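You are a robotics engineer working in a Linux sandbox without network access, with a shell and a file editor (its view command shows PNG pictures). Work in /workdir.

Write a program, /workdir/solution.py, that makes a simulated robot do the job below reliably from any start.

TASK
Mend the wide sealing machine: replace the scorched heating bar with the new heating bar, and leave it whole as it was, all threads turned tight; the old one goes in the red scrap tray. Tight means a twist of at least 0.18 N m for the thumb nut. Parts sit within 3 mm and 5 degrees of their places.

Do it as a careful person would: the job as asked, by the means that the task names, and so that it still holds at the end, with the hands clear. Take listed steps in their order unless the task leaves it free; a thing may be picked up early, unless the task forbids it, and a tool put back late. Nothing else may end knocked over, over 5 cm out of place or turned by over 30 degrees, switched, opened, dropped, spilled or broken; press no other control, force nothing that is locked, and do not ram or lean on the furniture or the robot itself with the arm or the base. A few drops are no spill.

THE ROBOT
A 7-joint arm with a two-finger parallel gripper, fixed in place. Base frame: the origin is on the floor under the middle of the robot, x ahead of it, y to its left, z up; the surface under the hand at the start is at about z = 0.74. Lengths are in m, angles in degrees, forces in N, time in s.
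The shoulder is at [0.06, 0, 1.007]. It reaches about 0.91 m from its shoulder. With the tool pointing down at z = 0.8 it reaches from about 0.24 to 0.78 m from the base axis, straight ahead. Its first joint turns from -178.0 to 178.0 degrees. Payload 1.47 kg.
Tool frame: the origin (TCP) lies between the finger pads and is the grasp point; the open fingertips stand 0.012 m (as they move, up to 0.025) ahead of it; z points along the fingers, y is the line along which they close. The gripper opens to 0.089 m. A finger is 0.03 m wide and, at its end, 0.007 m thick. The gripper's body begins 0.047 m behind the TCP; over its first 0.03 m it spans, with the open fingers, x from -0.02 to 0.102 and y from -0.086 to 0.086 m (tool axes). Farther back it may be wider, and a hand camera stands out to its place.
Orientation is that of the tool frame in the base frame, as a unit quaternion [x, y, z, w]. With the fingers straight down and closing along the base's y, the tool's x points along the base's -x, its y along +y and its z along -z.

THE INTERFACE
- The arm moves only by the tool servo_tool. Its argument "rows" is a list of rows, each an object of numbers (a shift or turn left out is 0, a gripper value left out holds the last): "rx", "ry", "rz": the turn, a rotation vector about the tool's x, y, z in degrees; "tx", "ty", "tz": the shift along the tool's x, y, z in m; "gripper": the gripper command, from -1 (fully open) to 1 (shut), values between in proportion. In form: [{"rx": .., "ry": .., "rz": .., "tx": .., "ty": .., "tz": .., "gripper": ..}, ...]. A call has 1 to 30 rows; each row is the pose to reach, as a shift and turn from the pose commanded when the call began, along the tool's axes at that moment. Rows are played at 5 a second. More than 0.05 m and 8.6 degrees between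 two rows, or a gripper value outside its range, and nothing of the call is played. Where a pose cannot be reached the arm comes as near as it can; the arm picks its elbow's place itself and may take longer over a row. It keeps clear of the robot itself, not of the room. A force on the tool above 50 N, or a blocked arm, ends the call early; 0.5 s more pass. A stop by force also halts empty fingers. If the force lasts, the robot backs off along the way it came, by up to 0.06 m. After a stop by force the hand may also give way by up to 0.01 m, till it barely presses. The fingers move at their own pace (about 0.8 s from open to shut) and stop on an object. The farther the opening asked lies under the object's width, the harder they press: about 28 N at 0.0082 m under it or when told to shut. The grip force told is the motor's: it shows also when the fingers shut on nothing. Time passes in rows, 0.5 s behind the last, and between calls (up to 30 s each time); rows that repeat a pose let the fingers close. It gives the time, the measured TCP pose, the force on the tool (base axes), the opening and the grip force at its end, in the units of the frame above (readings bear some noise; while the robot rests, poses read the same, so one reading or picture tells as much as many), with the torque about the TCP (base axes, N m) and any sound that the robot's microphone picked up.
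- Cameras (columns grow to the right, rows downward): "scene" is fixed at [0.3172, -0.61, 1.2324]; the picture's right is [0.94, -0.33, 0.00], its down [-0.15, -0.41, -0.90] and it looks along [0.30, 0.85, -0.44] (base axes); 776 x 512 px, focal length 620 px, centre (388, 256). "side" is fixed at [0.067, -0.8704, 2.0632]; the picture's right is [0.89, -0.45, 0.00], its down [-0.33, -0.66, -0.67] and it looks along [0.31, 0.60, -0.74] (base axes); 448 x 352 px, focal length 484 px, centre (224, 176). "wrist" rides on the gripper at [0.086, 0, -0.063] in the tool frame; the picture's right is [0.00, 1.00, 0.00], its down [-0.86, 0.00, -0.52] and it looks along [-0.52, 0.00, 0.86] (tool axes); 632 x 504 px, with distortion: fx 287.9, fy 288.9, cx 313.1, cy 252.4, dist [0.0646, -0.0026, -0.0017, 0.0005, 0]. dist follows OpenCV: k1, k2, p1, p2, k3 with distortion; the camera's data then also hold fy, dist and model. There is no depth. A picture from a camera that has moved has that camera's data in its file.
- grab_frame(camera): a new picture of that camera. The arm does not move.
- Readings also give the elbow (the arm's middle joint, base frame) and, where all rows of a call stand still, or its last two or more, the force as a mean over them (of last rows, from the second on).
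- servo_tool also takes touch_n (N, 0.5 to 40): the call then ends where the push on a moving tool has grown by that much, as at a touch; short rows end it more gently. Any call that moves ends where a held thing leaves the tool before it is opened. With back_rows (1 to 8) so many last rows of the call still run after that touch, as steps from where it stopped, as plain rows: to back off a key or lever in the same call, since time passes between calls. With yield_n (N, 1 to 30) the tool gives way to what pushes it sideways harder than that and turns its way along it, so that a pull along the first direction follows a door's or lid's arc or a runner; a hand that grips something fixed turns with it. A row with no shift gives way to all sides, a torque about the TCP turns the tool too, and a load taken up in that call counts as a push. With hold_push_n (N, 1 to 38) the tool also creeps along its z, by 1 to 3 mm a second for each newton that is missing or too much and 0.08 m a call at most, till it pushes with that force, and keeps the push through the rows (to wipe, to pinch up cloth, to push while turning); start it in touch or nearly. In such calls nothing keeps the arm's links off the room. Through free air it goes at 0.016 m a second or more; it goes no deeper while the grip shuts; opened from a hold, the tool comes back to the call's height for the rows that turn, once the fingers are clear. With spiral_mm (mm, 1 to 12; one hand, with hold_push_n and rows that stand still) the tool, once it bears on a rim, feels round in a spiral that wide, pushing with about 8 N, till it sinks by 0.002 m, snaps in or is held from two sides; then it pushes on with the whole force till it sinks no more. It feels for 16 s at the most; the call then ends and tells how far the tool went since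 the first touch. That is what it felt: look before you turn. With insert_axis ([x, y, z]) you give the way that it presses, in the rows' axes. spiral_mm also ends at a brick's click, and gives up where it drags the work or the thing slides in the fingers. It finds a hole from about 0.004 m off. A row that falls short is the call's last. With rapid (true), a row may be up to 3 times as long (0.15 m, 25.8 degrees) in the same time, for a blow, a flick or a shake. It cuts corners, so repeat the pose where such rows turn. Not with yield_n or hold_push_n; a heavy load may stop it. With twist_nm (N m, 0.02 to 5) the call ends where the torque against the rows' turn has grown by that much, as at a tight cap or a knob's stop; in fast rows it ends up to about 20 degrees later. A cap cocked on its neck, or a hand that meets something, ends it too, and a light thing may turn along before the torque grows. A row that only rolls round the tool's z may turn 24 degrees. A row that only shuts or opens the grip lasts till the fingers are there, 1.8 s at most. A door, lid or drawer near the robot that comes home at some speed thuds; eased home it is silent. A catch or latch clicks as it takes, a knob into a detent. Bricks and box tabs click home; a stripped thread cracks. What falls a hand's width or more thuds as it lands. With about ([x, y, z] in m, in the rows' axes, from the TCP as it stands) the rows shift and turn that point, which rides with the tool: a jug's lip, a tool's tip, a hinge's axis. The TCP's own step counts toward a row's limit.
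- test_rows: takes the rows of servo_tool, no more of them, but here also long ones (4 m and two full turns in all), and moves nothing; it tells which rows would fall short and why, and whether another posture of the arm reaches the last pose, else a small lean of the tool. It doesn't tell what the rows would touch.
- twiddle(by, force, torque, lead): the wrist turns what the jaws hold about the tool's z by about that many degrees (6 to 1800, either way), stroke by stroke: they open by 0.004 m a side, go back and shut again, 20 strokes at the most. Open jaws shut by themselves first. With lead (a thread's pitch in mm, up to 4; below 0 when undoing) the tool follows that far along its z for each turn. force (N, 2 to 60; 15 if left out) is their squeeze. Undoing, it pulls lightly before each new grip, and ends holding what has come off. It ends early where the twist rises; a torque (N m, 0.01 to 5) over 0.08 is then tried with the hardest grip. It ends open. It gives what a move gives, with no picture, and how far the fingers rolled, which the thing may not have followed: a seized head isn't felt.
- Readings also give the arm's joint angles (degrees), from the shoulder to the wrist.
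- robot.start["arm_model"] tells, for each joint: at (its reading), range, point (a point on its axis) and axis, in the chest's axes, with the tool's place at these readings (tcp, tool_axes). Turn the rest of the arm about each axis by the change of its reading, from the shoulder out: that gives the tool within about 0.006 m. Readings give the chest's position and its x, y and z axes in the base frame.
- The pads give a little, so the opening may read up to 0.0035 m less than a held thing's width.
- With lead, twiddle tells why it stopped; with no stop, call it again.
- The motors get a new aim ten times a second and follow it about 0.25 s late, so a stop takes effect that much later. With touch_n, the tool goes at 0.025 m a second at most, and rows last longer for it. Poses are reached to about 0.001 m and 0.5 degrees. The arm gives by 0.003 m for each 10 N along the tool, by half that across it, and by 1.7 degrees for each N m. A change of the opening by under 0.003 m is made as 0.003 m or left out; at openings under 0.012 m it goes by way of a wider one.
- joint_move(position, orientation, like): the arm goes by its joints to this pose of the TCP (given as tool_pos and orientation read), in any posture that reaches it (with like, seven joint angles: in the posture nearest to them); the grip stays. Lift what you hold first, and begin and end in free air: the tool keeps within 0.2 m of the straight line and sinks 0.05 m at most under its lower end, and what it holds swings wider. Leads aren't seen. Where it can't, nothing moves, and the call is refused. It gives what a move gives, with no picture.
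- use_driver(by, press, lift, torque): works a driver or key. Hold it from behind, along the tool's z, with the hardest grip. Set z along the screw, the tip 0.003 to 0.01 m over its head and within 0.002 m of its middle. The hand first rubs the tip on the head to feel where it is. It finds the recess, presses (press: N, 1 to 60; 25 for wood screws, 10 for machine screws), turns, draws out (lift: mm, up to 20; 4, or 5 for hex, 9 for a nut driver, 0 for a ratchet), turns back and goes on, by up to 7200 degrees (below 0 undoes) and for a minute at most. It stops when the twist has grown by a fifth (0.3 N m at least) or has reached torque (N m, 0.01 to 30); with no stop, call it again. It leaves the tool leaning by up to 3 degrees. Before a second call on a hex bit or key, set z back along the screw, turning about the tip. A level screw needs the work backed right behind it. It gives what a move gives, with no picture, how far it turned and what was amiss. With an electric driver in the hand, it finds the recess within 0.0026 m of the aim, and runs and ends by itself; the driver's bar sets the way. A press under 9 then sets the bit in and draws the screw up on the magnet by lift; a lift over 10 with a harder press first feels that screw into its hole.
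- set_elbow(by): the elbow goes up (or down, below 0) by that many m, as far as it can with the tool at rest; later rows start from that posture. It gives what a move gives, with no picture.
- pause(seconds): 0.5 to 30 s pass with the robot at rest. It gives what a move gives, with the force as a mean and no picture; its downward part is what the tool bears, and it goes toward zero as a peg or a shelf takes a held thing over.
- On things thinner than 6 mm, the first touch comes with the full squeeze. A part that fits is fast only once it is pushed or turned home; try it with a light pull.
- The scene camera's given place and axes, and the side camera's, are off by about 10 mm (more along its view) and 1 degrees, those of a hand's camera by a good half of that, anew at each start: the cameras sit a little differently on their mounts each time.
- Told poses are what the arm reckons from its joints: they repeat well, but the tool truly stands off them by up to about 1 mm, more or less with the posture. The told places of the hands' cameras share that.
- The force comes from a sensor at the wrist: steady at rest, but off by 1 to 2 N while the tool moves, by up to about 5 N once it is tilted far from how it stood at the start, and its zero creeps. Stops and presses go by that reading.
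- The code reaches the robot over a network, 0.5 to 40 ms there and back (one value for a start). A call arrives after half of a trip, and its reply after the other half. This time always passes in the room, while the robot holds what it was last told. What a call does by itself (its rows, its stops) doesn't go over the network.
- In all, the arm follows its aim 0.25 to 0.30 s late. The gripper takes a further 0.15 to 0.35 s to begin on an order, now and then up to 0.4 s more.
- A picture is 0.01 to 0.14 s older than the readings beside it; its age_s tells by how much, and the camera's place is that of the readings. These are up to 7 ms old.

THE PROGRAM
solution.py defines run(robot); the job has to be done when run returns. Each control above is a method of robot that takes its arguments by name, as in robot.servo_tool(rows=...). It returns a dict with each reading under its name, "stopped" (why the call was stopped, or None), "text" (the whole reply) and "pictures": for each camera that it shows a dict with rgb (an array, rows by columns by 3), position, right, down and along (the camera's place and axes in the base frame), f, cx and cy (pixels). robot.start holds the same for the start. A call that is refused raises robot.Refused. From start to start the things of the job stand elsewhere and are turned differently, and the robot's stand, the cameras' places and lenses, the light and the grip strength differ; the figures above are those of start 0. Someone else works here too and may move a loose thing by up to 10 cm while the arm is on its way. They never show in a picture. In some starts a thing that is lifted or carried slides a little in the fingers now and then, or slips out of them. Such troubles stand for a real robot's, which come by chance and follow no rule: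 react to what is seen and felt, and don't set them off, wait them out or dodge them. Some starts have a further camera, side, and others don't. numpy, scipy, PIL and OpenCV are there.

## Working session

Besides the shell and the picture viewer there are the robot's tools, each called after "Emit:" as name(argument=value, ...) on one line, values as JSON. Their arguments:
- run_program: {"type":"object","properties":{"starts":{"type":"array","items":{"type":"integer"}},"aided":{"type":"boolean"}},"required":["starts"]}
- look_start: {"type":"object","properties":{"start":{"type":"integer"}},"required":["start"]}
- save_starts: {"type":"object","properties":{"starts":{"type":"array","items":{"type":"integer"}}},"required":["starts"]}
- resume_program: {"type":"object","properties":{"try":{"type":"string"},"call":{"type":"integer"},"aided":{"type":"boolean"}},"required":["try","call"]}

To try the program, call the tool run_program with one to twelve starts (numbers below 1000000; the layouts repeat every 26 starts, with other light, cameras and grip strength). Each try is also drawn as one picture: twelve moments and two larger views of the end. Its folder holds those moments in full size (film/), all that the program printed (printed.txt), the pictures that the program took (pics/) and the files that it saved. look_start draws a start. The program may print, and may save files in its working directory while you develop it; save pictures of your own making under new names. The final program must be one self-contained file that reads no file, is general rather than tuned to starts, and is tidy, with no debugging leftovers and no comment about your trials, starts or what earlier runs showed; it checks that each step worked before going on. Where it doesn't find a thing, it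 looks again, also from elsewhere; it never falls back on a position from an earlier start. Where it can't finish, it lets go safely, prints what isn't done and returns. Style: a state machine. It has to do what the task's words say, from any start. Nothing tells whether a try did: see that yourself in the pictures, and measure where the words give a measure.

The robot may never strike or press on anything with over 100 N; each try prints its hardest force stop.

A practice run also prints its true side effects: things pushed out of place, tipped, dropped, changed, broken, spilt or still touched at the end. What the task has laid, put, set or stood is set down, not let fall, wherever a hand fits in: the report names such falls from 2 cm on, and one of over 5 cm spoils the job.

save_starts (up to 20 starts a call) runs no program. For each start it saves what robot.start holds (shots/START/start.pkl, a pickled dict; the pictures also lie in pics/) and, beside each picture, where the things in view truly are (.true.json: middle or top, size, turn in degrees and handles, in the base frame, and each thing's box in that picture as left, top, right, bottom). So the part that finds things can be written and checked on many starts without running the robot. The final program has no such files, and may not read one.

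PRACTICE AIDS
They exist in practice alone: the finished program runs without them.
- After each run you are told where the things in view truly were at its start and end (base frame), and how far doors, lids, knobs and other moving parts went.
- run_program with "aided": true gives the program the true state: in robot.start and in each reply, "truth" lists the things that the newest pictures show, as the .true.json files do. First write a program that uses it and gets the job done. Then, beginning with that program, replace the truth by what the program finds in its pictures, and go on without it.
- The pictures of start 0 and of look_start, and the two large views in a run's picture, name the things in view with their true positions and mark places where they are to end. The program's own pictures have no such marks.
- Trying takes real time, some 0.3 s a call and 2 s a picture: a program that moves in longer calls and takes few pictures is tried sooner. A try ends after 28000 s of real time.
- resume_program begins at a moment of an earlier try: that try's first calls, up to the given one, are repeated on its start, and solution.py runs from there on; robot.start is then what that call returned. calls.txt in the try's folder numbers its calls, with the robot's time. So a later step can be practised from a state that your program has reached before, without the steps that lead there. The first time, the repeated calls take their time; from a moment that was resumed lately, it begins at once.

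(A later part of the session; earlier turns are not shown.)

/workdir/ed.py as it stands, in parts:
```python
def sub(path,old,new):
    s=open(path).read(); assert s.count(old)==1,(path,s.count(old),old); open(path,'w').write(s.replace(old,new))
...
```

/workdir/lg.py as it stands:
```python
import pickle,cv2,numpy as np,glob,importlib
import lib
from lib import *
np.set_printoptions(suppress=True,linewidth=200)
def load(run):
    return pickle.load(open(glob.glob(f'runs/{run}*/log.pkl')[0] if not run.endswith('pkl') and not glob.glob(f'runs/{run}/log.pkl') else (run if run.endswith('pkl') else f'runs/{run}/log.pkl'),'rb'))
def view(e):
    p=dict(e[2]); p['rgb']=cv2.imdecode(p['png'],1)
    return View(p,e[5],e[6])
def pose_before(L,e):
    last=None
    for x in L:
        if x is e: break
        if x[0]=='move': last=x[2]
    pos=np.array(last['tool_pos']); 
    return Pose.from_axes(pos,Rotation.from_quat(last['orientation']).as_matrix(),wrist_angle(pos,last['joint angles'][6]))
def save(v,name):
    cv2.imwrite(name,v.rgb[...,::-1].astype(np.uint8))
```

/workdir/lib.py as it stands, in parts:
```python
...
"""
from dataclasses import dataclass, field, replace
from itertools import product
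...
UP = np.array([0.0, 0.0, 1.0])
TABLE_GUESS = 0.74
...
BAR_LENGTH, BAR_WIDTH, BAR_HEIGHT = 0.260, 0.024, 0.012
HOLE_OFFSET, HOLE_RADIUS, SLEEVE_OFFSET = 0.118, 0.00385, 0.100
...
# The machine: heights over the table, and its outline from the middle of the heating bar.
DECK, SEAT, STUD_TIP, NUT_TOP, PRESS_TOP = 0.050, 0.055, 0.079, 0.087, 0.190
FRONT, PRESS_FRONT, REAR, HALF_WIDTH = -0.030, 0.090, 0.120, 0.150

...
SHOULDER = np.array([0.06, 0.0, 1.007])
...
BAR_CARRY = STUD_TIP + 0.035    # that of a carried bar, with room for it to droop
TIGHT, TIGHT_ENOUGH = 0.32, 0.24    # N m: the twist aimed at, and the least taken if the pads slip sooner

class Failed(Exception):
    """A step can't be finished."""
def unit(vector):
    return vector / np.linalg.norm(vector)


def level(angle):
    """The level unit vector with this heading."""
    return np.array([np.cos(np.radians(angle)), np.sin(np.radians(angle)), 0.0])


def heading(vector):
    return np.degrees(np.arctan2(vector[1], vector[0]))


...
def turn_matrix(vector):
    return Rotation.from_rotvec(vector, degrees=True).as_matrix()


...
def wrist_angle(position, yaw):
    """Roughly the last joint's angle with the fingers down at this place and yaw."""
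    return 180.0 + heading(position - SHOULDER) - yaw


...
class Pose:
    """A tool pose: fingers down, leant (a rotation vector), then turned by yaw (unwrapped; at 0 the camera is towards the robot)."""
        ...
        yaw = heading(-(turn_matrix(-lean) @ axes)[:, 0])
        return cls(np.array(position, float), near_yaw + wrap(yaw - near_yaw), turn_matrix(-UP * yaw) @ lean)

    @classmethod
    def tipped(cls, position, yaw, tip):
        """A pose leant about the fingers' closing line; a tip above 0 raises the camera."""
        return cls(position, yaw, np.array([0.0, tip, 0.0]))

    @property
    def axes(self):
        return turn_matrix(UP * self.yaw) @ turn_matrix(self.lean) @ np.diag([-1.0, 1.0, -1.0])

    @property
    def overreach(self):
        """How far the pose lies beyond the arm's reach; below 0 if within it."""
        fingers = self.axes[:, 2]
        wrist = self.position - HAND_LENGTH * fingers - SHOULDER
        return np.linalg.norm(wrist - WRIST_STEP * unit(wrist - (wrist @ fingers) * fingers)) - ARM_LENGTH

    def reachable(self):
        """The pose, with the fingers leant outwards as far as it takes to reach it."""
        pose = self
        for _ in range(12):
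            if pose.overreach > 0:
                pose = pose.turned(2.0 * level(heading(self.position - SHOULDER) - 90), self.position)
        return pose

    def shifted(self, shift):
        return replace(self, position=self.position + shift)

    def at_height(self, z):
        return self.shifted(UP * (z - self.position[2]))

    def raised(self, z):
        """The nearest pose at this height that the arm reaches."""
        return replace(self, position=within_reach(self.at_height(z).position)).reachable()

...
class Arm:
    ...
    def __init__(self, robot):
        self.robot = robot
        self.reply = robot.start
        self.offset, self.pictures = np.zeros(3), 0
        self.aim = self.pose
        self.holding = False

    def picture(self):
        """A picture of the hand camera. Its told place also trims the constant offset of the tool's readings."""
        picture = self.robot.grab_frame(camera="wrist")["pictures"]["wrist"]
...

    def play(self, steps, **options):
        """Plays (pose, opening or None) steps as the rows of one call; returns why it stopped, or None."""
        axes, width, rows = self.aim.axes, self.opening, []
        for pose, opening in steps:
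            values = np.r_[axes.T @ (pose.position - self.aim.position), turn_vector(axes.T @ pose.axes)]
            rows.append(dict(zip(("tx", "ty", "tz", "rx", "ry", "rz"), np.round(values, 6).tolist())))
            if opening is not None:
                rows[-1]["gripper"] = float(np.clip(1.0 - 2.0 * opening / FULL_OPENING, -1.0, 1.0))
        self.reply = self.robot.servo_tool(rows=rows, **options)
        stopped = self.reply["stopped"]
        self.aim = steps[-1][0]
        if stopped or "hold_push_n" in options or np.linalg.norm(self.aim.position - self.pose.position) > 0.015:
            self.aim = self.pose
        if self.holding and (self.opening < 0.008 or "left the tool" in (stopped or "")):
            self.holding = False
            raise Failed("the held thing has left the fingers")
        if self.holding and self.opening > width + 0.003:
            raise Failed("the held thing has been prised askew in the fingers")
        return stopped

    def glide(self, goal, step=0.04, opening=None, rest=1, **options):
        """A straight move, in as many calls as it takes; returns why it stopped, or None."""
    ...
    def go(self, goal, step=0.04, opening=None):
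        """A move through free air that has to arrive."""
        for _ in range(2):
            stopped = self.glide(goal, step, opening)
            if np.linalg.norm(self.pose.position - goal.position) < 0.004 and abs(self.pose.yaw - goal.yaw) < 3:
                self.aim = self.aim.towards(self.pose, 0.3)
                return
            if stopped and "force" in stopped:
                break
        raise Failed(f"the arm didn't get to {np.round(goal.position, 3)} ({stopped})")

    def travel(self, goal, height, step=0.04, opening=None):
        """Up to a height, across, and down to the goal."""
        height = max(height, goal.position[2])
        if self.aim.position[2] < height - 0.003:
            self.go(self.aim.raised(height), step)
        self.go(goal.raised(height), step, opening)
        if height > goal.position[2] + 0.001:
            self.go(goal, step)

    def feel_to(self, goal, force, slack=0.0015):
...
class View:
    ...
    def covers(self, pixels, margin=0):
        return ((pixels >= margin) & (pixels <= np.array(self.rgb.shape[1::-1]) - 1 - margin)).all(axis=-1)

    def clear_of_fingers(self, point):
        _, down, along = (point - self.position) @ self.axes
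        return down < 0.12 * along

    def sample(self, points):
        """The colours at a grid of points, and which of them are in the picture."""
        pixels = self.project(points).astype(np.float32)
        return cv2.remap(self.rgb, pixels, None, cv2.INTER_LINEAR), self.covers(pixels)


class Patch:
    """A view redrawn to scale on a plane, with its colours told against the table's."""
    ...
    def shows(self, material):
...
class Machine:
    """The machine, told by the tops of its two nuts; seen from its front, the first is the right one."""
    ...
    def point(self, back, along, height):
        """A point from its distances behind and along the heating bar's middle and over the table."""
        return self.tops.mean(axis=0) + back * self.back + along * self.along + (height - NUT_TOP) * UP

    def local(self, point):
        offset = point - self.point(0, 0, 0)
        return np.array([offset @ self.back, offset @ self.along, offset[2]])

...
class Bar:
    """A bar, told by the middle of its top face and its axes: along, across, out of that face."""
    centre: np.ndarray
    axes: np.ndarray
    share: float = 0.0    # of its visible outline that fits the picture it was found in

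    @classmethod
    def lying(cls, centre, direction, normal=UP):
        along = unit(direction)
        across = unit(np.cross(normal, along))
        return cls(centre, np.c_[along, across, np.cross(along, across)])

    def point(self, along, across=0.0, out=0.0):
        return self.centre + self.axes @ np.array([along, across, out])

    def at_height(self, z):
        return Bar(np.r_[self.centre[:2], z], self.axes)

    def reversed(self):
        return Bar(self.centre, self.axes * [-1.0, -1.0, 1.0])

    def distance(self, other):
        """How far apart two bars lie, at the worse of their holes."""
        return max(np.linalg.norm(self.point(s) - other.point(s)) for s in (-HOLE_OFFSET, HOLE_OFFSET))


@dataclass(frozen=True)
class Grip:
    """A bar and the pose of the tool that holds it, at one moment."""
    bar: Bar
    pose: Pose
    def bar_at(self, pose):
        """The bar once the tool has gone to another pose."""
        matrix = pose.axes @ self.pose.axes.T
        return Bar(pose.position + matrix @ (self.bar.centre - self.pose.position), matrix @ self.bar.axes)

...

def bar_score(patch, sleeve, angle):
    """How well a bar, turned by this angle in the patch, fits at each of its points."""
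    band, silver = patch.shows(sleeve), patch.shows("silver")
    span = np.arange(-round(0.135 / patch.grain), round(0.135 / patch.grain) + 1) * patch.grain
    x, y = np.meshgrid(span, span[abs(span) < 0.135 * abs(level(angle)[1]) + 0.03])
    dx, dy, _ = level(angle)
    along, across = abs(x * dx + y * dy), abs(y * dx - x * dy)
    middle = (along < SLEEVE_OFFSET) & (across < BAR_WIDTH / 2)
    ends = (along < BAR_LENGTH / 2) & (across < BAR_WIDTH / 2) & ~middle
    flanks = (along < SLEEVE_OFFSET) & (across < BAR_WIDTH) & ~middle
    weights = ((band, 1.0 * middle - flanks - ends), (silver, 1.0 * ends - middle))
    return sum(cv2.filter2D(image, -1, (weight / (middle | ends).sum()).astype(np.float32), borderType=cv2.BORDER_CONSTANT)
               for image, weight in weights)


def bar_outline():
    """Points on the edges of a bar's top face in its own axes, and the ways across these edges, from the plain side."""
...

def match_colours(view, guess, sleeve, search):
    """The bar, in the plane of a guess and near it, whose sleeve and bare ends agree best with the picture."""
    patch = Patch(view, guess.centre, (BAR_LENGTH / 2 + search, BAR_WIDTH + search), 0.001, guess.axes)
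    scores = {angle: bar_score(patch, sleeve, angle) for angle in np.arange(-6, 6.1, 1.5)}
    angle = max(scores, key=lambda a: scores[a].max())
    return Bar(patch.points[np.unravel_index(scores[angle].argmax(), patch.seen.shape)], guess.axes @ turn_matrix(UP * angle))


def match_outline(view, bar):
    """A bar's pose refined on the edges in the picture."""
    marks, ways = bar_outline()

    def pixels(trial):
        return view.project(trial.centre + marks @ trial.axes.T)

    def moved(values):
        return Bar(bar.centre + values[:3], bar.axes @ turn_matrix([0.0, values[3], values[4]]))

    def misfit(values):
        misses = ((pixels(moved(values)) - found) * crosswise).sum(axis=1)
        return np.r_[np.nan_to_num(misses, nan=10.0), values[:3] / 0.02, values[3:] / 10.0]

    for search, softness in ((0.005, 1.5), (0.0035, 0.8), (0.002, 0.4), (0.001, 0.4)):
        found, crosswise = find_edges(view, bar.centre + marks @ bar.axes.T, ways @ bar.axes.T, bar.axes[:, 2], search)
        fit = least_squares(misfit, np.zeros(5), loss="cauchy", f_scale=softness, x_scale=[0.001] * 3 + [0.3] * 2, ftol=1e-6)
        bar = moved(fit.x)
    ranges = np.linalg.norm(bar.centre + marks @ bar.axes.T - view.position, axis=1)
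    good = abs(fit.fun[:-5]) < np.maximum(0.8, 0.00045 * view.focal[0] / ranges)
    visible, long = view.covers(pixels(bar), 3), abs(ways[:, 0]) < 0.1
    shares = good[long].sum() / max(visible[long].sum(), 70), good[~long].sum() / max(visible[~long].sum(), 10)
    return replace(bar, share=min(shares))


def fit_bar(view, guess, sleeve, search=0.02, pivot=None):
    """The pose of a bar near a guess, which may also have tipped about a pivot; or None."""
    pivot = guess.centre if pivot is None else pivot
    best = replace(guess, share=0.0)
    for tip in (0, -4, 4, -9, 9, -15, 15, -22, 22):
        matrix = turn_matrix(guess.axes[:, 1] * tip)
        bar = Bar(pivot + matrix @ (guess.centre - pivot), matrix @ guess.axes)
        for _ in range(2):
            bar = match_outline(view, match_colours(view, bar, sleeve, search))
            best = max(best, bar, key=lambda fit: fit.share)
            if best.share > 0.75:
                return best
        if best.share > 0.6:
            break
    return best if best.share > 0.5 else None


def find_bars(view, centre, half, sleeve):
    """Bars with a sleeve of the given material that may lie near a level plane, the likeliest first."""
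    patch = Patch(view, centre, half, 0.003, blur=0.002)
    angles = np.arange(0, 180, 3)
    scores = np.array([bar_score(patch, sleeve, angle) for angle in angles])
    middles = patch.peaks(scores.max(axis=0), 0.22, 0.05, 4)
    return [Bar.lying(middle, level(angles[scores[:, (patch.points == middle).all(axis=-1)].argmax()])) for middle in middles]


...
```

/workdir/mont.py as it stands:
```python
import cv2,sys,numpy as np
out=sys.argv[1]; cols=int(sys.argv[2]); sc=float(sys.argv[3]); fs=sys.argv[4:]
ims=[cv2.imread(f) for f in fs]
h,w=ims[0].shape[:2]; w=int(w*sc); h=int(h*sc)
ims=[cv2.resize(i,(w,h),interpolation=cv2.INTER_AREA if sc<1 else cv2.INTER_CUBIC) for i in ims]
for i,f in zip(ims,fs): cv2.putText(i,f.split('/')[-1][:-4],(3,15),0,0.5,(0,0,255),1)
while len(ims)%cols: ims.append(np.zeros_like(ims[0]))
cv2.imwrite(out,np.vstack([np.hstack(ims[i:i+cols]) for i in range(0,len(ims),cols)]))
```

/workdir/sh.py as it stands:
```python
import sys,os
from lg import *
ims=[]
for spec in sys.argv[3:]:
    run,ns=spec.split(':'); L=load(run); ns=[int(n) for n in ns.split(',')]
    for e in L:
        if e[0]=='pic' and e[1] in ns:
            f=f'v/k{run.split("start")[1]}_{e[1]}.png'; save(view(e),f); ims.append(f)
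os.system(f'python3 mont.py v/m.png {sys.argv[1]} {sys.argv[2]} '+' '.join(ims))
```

View /workdir/v/m.png

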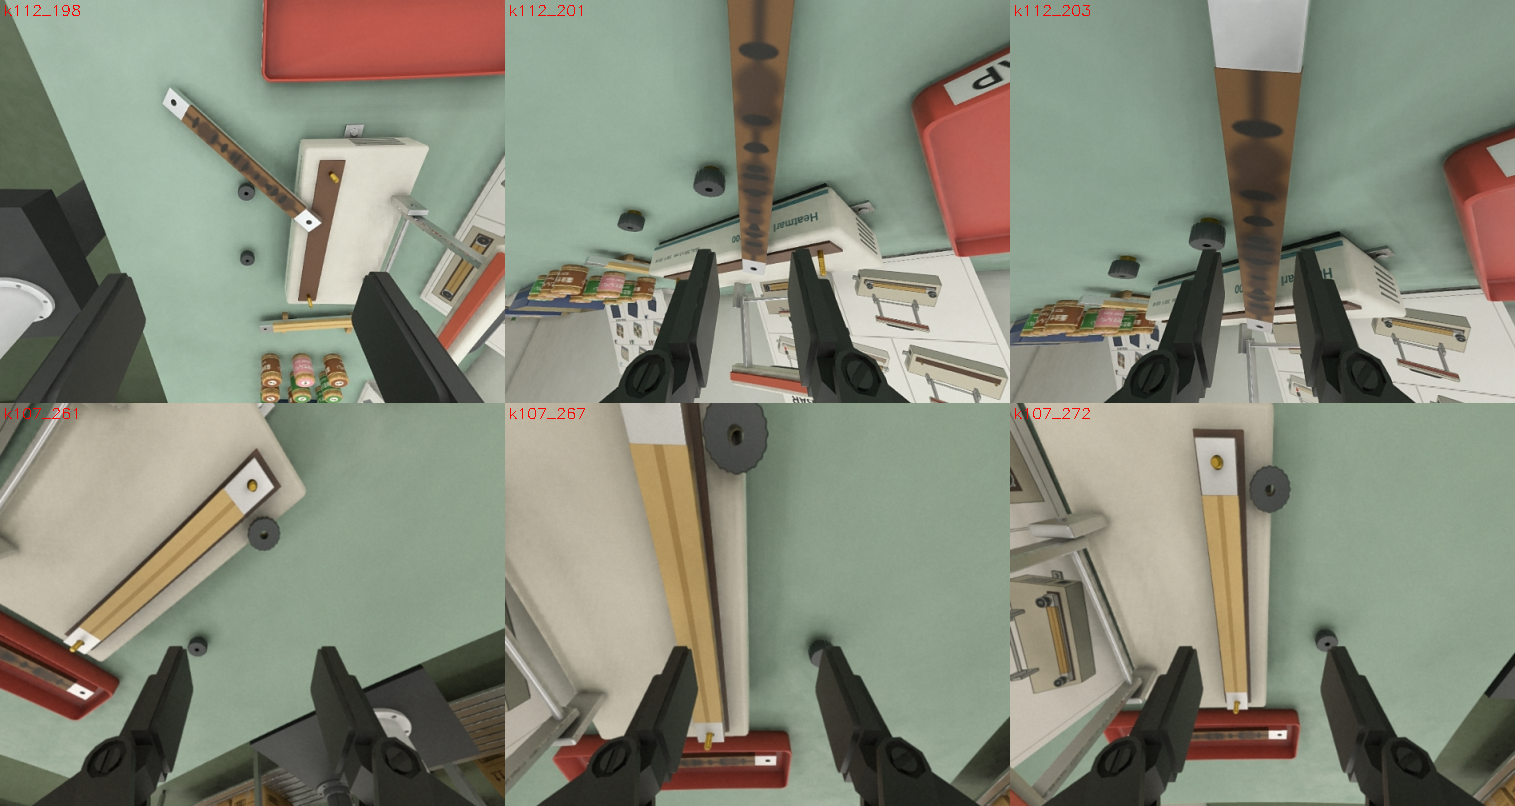

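```bash
cd /workdir; cat > t_sl.py <<'E'
from lg import *
import sys,glob
from multiprocessing import Pool
def one(d):
    try: L=load(d[5:])
    except Exception: return []
    out=[];n=0
    for e in L:
        if e[0]!='pic' or 'look_over' not in e[3] or e[6] is None or not e[4]: continue
        n+=1
        if n>14: break
        v=view(e)
        for t in e[4]:
            if 'heating bar' in t['name'] and t['tilt']<3:
                b=Bar.lying(np.array(t['centre'])+UP*0.006,level(t['yaw']))
                if not all(v.clear_of_fingers(b.point(s)) for s in(-.1,0,.1)): continue
                p=Patch(v,b.centre,(0.09,0.008),0.002,b.axes)
                if p.seen.mean()<0.9: continue
                l=p.light.mean(0)
                out.append((t['name'][:3],d[5:],e[1],p.shows('gold').mean(),p.shows('scorched').mean(),np.median(p.light),np.percentile(p.light,10),np.median(p.red),np.median(p.blue)))
    return out
ds=sorted(sum((glob.glob(f'runs/{p}*') for p in ('015','017','020','022')),[]))
R=sum(Pool(4).map(one,ds),[])
for k in ('new','sco'):
    A=np.array([r[3:] for r in R if r[0]==k]); print(k,len(A)); print(np.percentile(A,[0,1,10,50,90,99,100],axis=0).round(2))
E
nproc; python3 t_sl.py
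python3 - <<'E'
from lg import *
L=load('022_start107'); e=[e for e in L if e[0]=='pic' and e[1]==267][0]; v=view(e); m=Machine(e[7])
for h in (0.052,):
    for al in (-0.07,0.0):
        pts=np.array([m.point(b,al,h) for b in np.arange(-0.046,-0.012,0.002)])
        print(al,v.sample(pts[None])[0][0].round().astype(int).tolist())
print(m.table)
E
```

```text
2
new 141
[[ 0.94  0.   -0.24 -0.36  0.25 -0.3 ]
 [ 0.96  0.   -0.18 -0.31  0.25 -0.29]
 [ 1.    0.   -0.09 -0.21  0.26 -0.29]
 [ 1.    0.   -0.   -0.13  0.27 -0.27]
 [ 1.    0.    0.1  -0.02  0.28 -0.25]
 [ 1.    0.    0.18  0.05  0.29 -0.24]
 [ 1.    0.    0.2   0.06  0.29 -0.24]]
sco 87
[[ 0.    0.86 -1.06 -1.16  0.28 -0.09]
 [ 0.    0.87 -0.96 -1.12  0.28 -0.09]
 [ 0.03  0.94 -0.91 -1.05  0.3  -0.08]
 [ 0.09  0.99 -0.82 -0.96  0.31 -0.07]
 [ 0.15  1.   -0.74 -0.87  0.33 -0.05]
 [ 0.19  1.   -0.65 -0.79  0.34 -0.04]
 [ 0.21  1.   -0.64 -0.77  0.34 -0.03]]
-0.07 [[111, 126, 109], [110, 124, 107], [103, 118, 100], [96, 111, 94], [94, 108, 93], [108, 121, 103], [169, 165, 146], [179, 172, 154], [171, 165, 146], [165, 158, 140], [163, 157, 138], [160, 154, 138], [149, 144, 128], [143, 138, 121], [141, 134, 119], [117, 110, 97], [64, 50, 40]]
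0.0 [[109, 122, 106], [108, 122, 107], [105, 119, 104], [103, 117, 102], [98, 112, 98], [119, 129, 112], [176, 174, 155], [191, 185, 165], [187, 181, 163], [181, 174, 155], [178, 170, 154], [168, 162, 146], [158, 151, 136], [150, 145, 130], [140, 135, 119], [126, 120, 107], [68, 54, 44]]
0.7402538930174227
```

```bash
cd /workdir; python3 - <<'E'
from lg import *
L=load('022_start112'); 
def prof(v,m,pts,vals):
    c=v.sample(np.array(pts)[None])[0][0]
    print(' '.join(f'{x*1000:.0f}:{int(r)},{int(g)}' for x,(r,g,b) in zip(vals,c)))
for n in (198,):
    e=[e for e in L if e[0]=='pic' and e[1]==n][0]; v=view(e); m=Machine(e[7]); print(m.local(v.position))
    al=np.arange(-0.165,-0.135,0.002); prof(v,m,[m.point(0.04,a,0.052) for a in al],al)
    b=np.arange(0.10,0.14,0.002); prof(v,m,[m.point(x,0.12,0.052) for x in b],b)
    b=np.arange(-0.046,-0.02,0.002); prof(v,m,[m.point(x,-0.05,0.052) for x in b],b)
    b=np.arange(-0.046,-0.02,0.002); prof(v,m,[m.point(x,-0.05,0.0) for x in b],b)
L=load('022_start107'); e=[e for e in L if e[0]=='pic' and e[1]==261][0]; v=view(e); m=Machine(e[7]); print(m.local(v.position))
al=np.arange(-0.165,-0.135,0.002); prof(v,m,[m.point(0.02,a,0.052) for a in al],al)
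E
python3 sh.py 1 1.6 022_start112:201
```

```text
[-0.10592055  0.23827654  0.33207263]
-165:114,132 -163:121,140 -161:128,147 -159:131,151 -157:133,153 -155:137,157 -153:139,159 -151:140,158 -149:140,157 -147:157,169 -145:224,229 -143:224,223 -141:224,220 -139:223,219 -137:223,219
100:216,213 102:217,214 104:217,215 106:218,217 108:218,216 110:217,217 112:201,206 114:133,151 116:134,156 118:135,156 120:138,158 122:140,161 124:137,158 126:139,159 128:139,160 130:138,159 132:141,161 134:140,161 136:139,162 138:140,162 140:143,164
-46:96,115 -44:99,118 -42:153,167 -40:158,168 -38:164,173 -36:179,184 -34:198,198 -32:212,209 -30:214,211 -28:213,210 -26:213,210 -24:211,208 -22:209,206
-46:111,129 -44:109,127 -42:106,123 -40:103,120 -38:101,118 -36:98,115 -34:91,107 -32:107,123 -30:163,175 -28:169,178 -26:173,181 -24:176,181 -22:193,195
[ 0.01328898 -0.12474107  0.26338728]
-165:111,127 -163:109,122 -161:108,123 -159:109,123 -157:103,117 -155:102,116 -153:103,116 -151:95,108 -149:140,143 -147:186,181 -145:194,186 -143:192,184 -141:192,184 -139:186,181 -137:189,181
```

View /workdir/v/m.png

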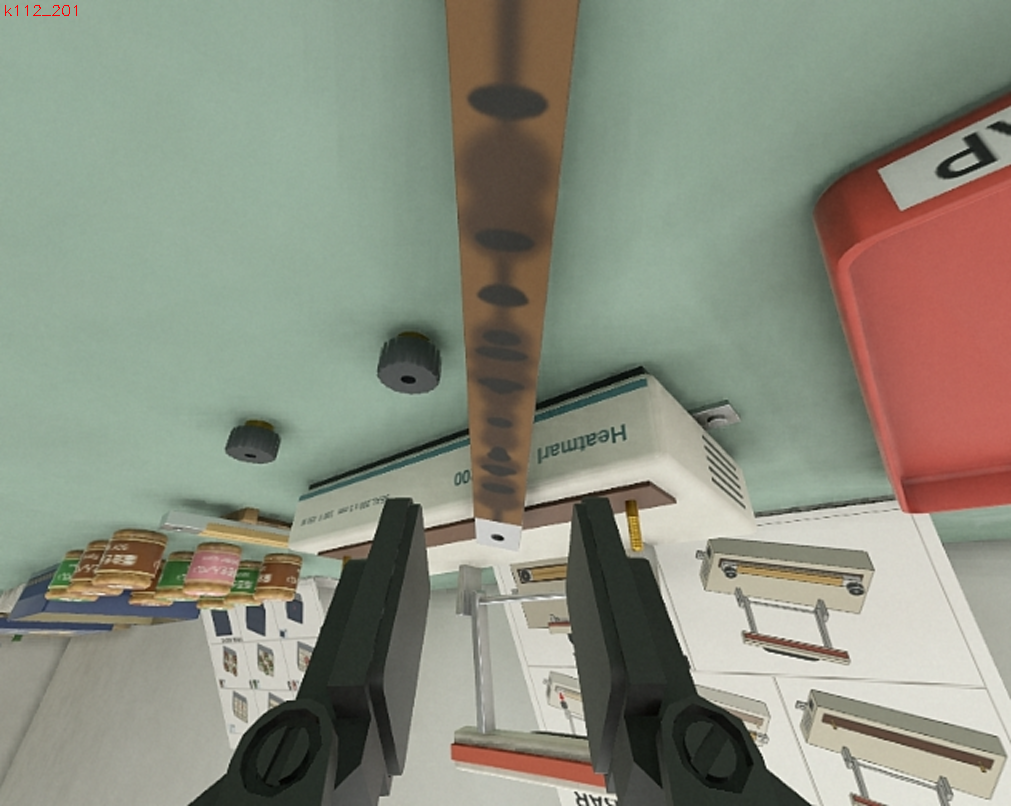

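```bash
cd /workdir; cp -r src src_v4; cat ed.py; cat > p1.py <<'E'
from ed import *
# ---- base
sub(A,'DECK, SEAT, STUD_TIP, NUT_TOP, PRESS_TOP = 0.050,','DECK, SEAT, STUD_TIP, NUT_TOP, PRESS_TOP = 0.052,')
sub(A,'FRONT, PRESS_FRONT, REAR, HALF_WIDTH = -0.030, 0.090, 0.120, 0.150','FRONT, PRESS_FRONT, REAR, HALF_WIDTH = -0.035, 0.090, 0.115, 0.150')
sub(A,"""TIGHT, TIGHT_ENOUGH""","""SWING_HEIGHT = TABLE_GUESS + 0.36    # here the hand has room to swing while the arm changes its posture
TIGHT, TIGHT_ENOUGH""")
sub(A,"""        self.holding = False

    def picture""","""        self.holding = False
        self.slipped = False

    def picture""")
sub(A,'''    def play(self, steps, **options):''','''    @property
    def contorted(self):
        """Whether the elbow has swung out, or the first joint has wound round towards its end."""
        bearing = heading(self.pose.position - SHOULDER)
        return abs((self.reply["elbow"] - SHOULDER) @ level(bearing + 90)) > 0.1 or abs(self.reply["joint angles"][0] - bearing) > 70

    def straighten(self):
        """Rises, and changes to the posture with the elbow over the line from shoulder to hand."""
        self.glide(Pose(self.aim.position, self.aim.yaw).raised(SWING_HEIGHT))
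        pose = self.pose
        like = [heading(pose.position - SHOULDER), 10.0, 0.0, 90.0, 0.0, 85.0, wrist_angle(pose.position, pose.yaw)]
        with suppress(self.robot.Refused):
            self.reply = self.robot.joint_move(position=(pose.position - self.offset).tolist(), like=np.round(like, 1).tolist(),
                                               orientation=Rotation.from_matrix(pose.axes).as_quat().tolist())
            self.aim = self.pose

    def play(self, steps, **options):''')
sub(A,'from dataclasses import','from contextlib import suppress\nfrom dataclasses import')
sub(A,"""            self.holding = False
            raise Failed("the held thing has left the fingers")""","""            self.holding, self.slipped = False, True
            raise Failed("the held thing has left the fingers")""")
sub(A,"goal.position) < 0.004 and abs","goal.position) < 0.008 and abs")
sub(A,'''    def travel(self, goal, height, step=0.04, opening=None):
        """Up to a height, across, and down to the goal."""
        height = max(height, goal.position[2])
        if self.aim.position[2] < height - 0.003:
            self.go(self.aim.raised(height), step)
        self.go(goal.raised(height), step, opening)
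        if height > goal.position[2] + 0.001:
            self.go(goal, step)
''','''    def travel(self, goal, height, opening, straighten=True):
        """Takes the empty hand up to a height, across, and down to the goal."""
        height = max(height, goal.position[2])
        if self.aim.position[2] < height - 0.003:
            self.go(self.aim.raised(height))
        self.go(goal.raised(height), opening=opening)
        if straighten and self.contorted:
            self.straighten()
            self.go(goal.raised(height))
        if height > goal.position[2] + 0.001:
            self.go(goal)
''')
sub(A,"""        self.holding = False
        self.play([(self.aim, opening)""","""        self.holding = self.slipped = False
        self.play([(self.aim, opening)""")

# ---- vision
sub(B,'''    """A bar, told by the middle of its top face and its axes: along, across, out of that face."""
    centre: np.ndarray
    axes: np.ndarray
    share: float = 0.0    # of its visible outline that fits the picture it was found in

    @classmethod
    def lying(cls, centre, direction, normal=UP):
        along = unit(direction)
        across = unit(np.cross(normal, along))
        return cls(centre, np.c_[along, across, np.cross(along, across)])
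''','''    """A bar, told by the middle of its top face and its axes: along, across, out of that face."""
    centre: np.ndarray
    axes: np.ndarray
    face: str = ""        # what lies on top: its sleeve, gold or scorched; its silver back; or an edge
    share: float = 0.0    # of its visible outline that fits the picture it was found in

    @classmethod
    def lying(cls, centre, direction, face=""):
        return cls(centre, np.c_[direction, np.cross(UP, direction), UP], face)
''')
sub(B,"return Bar(np.r_[self.centre[:2], z], self.axes)","return Bar(np.r_[self.centre[:2], z], self.axes, self.face)")
sub(B,"return Bar(self.centre, self.axes * [-1.0, -1.0, 1.0])","return Bar(self.centre, self.axes * [-1.0, -1.0, 1.0], self.face)")
sub(B,'''        return max(np.linalg.norm(self.point(s) - other.point(s)) for s in (-HOLE_OFFSET, HOLE_OFFSET))
''','''        return max(np.linalg.norm(self.point(s) - other.point(s)) for s in (-HOLE_OFFSET, HOLE_OFFSET))

    def shows(self, view):
        """Whether its face's colour is where the picture would have it."""
        patch = Patch(view, self.centre, (0.09, 0.009), 0.002, self.axes)
        return patch.shows(self.face).sum() > 0.5 * max(patch.seen.sum(), 0.3 * patch.seen.size)
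''')
sub(B,"(self.bar.centre - self.pose.position), matrix @ self.bar.axes)","(self.bar.centre - self.pose.position), matrix @ self.bar.axes, self.bar.face)")
sub(B,'''def bar_score(patch, sleeve, angle):
    """How well a bar, turned by this angle in the patch, fits at each of its points."""
    band, silver = patch.shows(sleeve), patch.shows("silver")
    span = np.arange(-round(0.135 / patch.grain), round(0.135 / patch.grain) + 1) * patch.grain
    x, y = np.meshgrid(span, span[abs(span) < 0.135 * abs(level(angle)[1]) + 0.03])
''','''def bar_score(patch, face, angle):
    """How well a bar, turned by this angle in the patch, fits at each of its points."""
    band, silver = patch.shows(face), patch.shows("silver")
    span = np.arange(-round(0.15 / patch.grain), round(0.15 / patch.grain) + 1) * patch.grain
    x, y = np.meshgrid(span, span[abs(span) < 0.15 * abs(level(angle)[1]) + 0.03])
''')
sub(B,'''    flanks = (along < SLEEVE_OFFSET) & (across < BAR_WIDTH) & ~middle
    weights = ((band, 1.0 * middle - flanks - ends), (silver, 1.0 * ends - middle))
''','''    flanks = (along < SLEEVE_OFFSET) & (across < BAR_WIDTH) & ~middle
    beyond = (along >= BAR_LENGTH / 2) & (along < 0.15) & (across < BAR_WIDTH / 2)
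    if face == "silver":
        weights = [(silver, 1.0 * middle + ends - flanks - 1.5 * beyond)]
    else:
        weights = [(band, 1.0 * middle - flanks - ends), (silver, 1.0 * ends - middle)]
''')
sub(B,'''def match_colours(view, guess, sleeve, search):''','''def match_colours(view, guess, search):''')
sub(B,"bar_score(patch, sleeve, angle) for angle in np.arange(-6","bar_score(patch, guess.face, angle) for angle in np.arange(-6")
sub(B,"    return Bar(patch.points[np.unravel_index(scores[angle].argmax(), patch.seen.shape)], guess.axes @ turn_matrix(UP * angle))",
"    centre = patch.points[np.unravel_index(scores[angle].argmax(), patch.seen.shape)]\n    return Bar(centre, guess.axes @ turn_matrix(UP * angle), guess.face)")
sub(B,"bar.axes @ turn_matrix([0.0, values[3], values[4]]))","bar.axes @ turn_matrix([0.0, values[3], values[4]]), bar.face)")
sub(B,'''    ranges = np.linalg.norm(bar.centre + marks @ bar.axes.T - view.position, axis=1)
    good = abs(fit.fun[:-5]) < np.maximum(0.8, 0.00045 * view.focal[0] / ranges)
    visible, long = view.covers(pixels(bar), 3), abs(ways[:, 0]) < 0.1
''','''    rays = view.position - bar.centre - marks @ bar.axes.T
    ranges, long = np.linalg.norm(rays, axis=1), abs(ways[:, 0]) < 0.1
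    visible = view.covers(pixels(bar), 3) & (long | (rays @ bar.axes[:, 2] > 0.27 * ranges))
    good = visible & (abs(fit.fun[:-5]) < np.maximum(0.8, 0.00045 * view.focal[0] / ranges))
''')
sub(B,"    return replace(bar, share=min(shares))","    return replace(bar, share=min(shares) * bar.shows(view))")
sub(B,"def fit_bar(view, guess, sleeve, search=0.02, pivot=None):","def fit_bar(view, guess, search=0.02, pivot=None):")
sub(B,"matrix @ (guess.centre - pivot), matrix @ guess.axes)","matrix @ (guess.centre - pivot), matrix @ guess.axes, guess.face)")
sub(B,"match_colours(view, bar, sleeve, search)","match_colours(view, bar, search)")
sub(B,'''def find_bars(view, centre, half, sleeve):
    """Bars with a sleeve of the given material that may lie near a level plane, the likeliest first."""''','''def find_bars(view, centre, half, face):
    """Bars with a face of the given material that may lie near a level plane, the likeliest first."""''')
sub(B,"[bar_score(patch, sleeve, angle) for angle in angles]","[bar_score(patch, face, angle) for angle in angles]")
sub(B,'''    return [Bar.lying(middle, level(angles[scores[:, (patch.points == middle).all(axis=-1)].argmax()])) for middle in middles]
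''','''    return [Bar.lying(middle, level(angles[scores[:, (patch.points == middle).all(axis=-1)].argmax()]), face) for middle in middles]


def fit_edge(view, guess, sleeve):
    """The bar near a guess if it stands on its edge, with a stripe of sleeve beside one of bare metal; across is towards the metal."""
    patch = Patch(view, guess.centre, (0.08, 0.024), 0.001, guess.axes, blur=0.0006)
    across = (patch.points - guess.centre) @ guess.axes[:, 1]
    band, metal = patch.shows(sleeve), patch.shows("silver")
    widths = [np.percentile(stripe.sum(axis=0), (15, 60)) * patch.grain for stripe in (band, metal)]
    if not all(least >= 0.003 and most < 0.022 for least, most in widths):
        return None
    middle = np.average(across, weights=band)
    side = np.sign(np.average(across, weights=metal) - middle)
    return Bar.lying(guess.point(0.0, middle + side * widths[0][1] / 2), side * guess.axes[:, 0], "edge")
''')
E
python3 p1.py
```

```text
def sub(path,old,new):
    s=open(path).read(); assert s.count(old)==1,(path,s.count(old),old); open(path,'w').write(s.replace(old,new))
A,B,C='src/a_base.py','src/b_vision.py','src/c_job.py'
```

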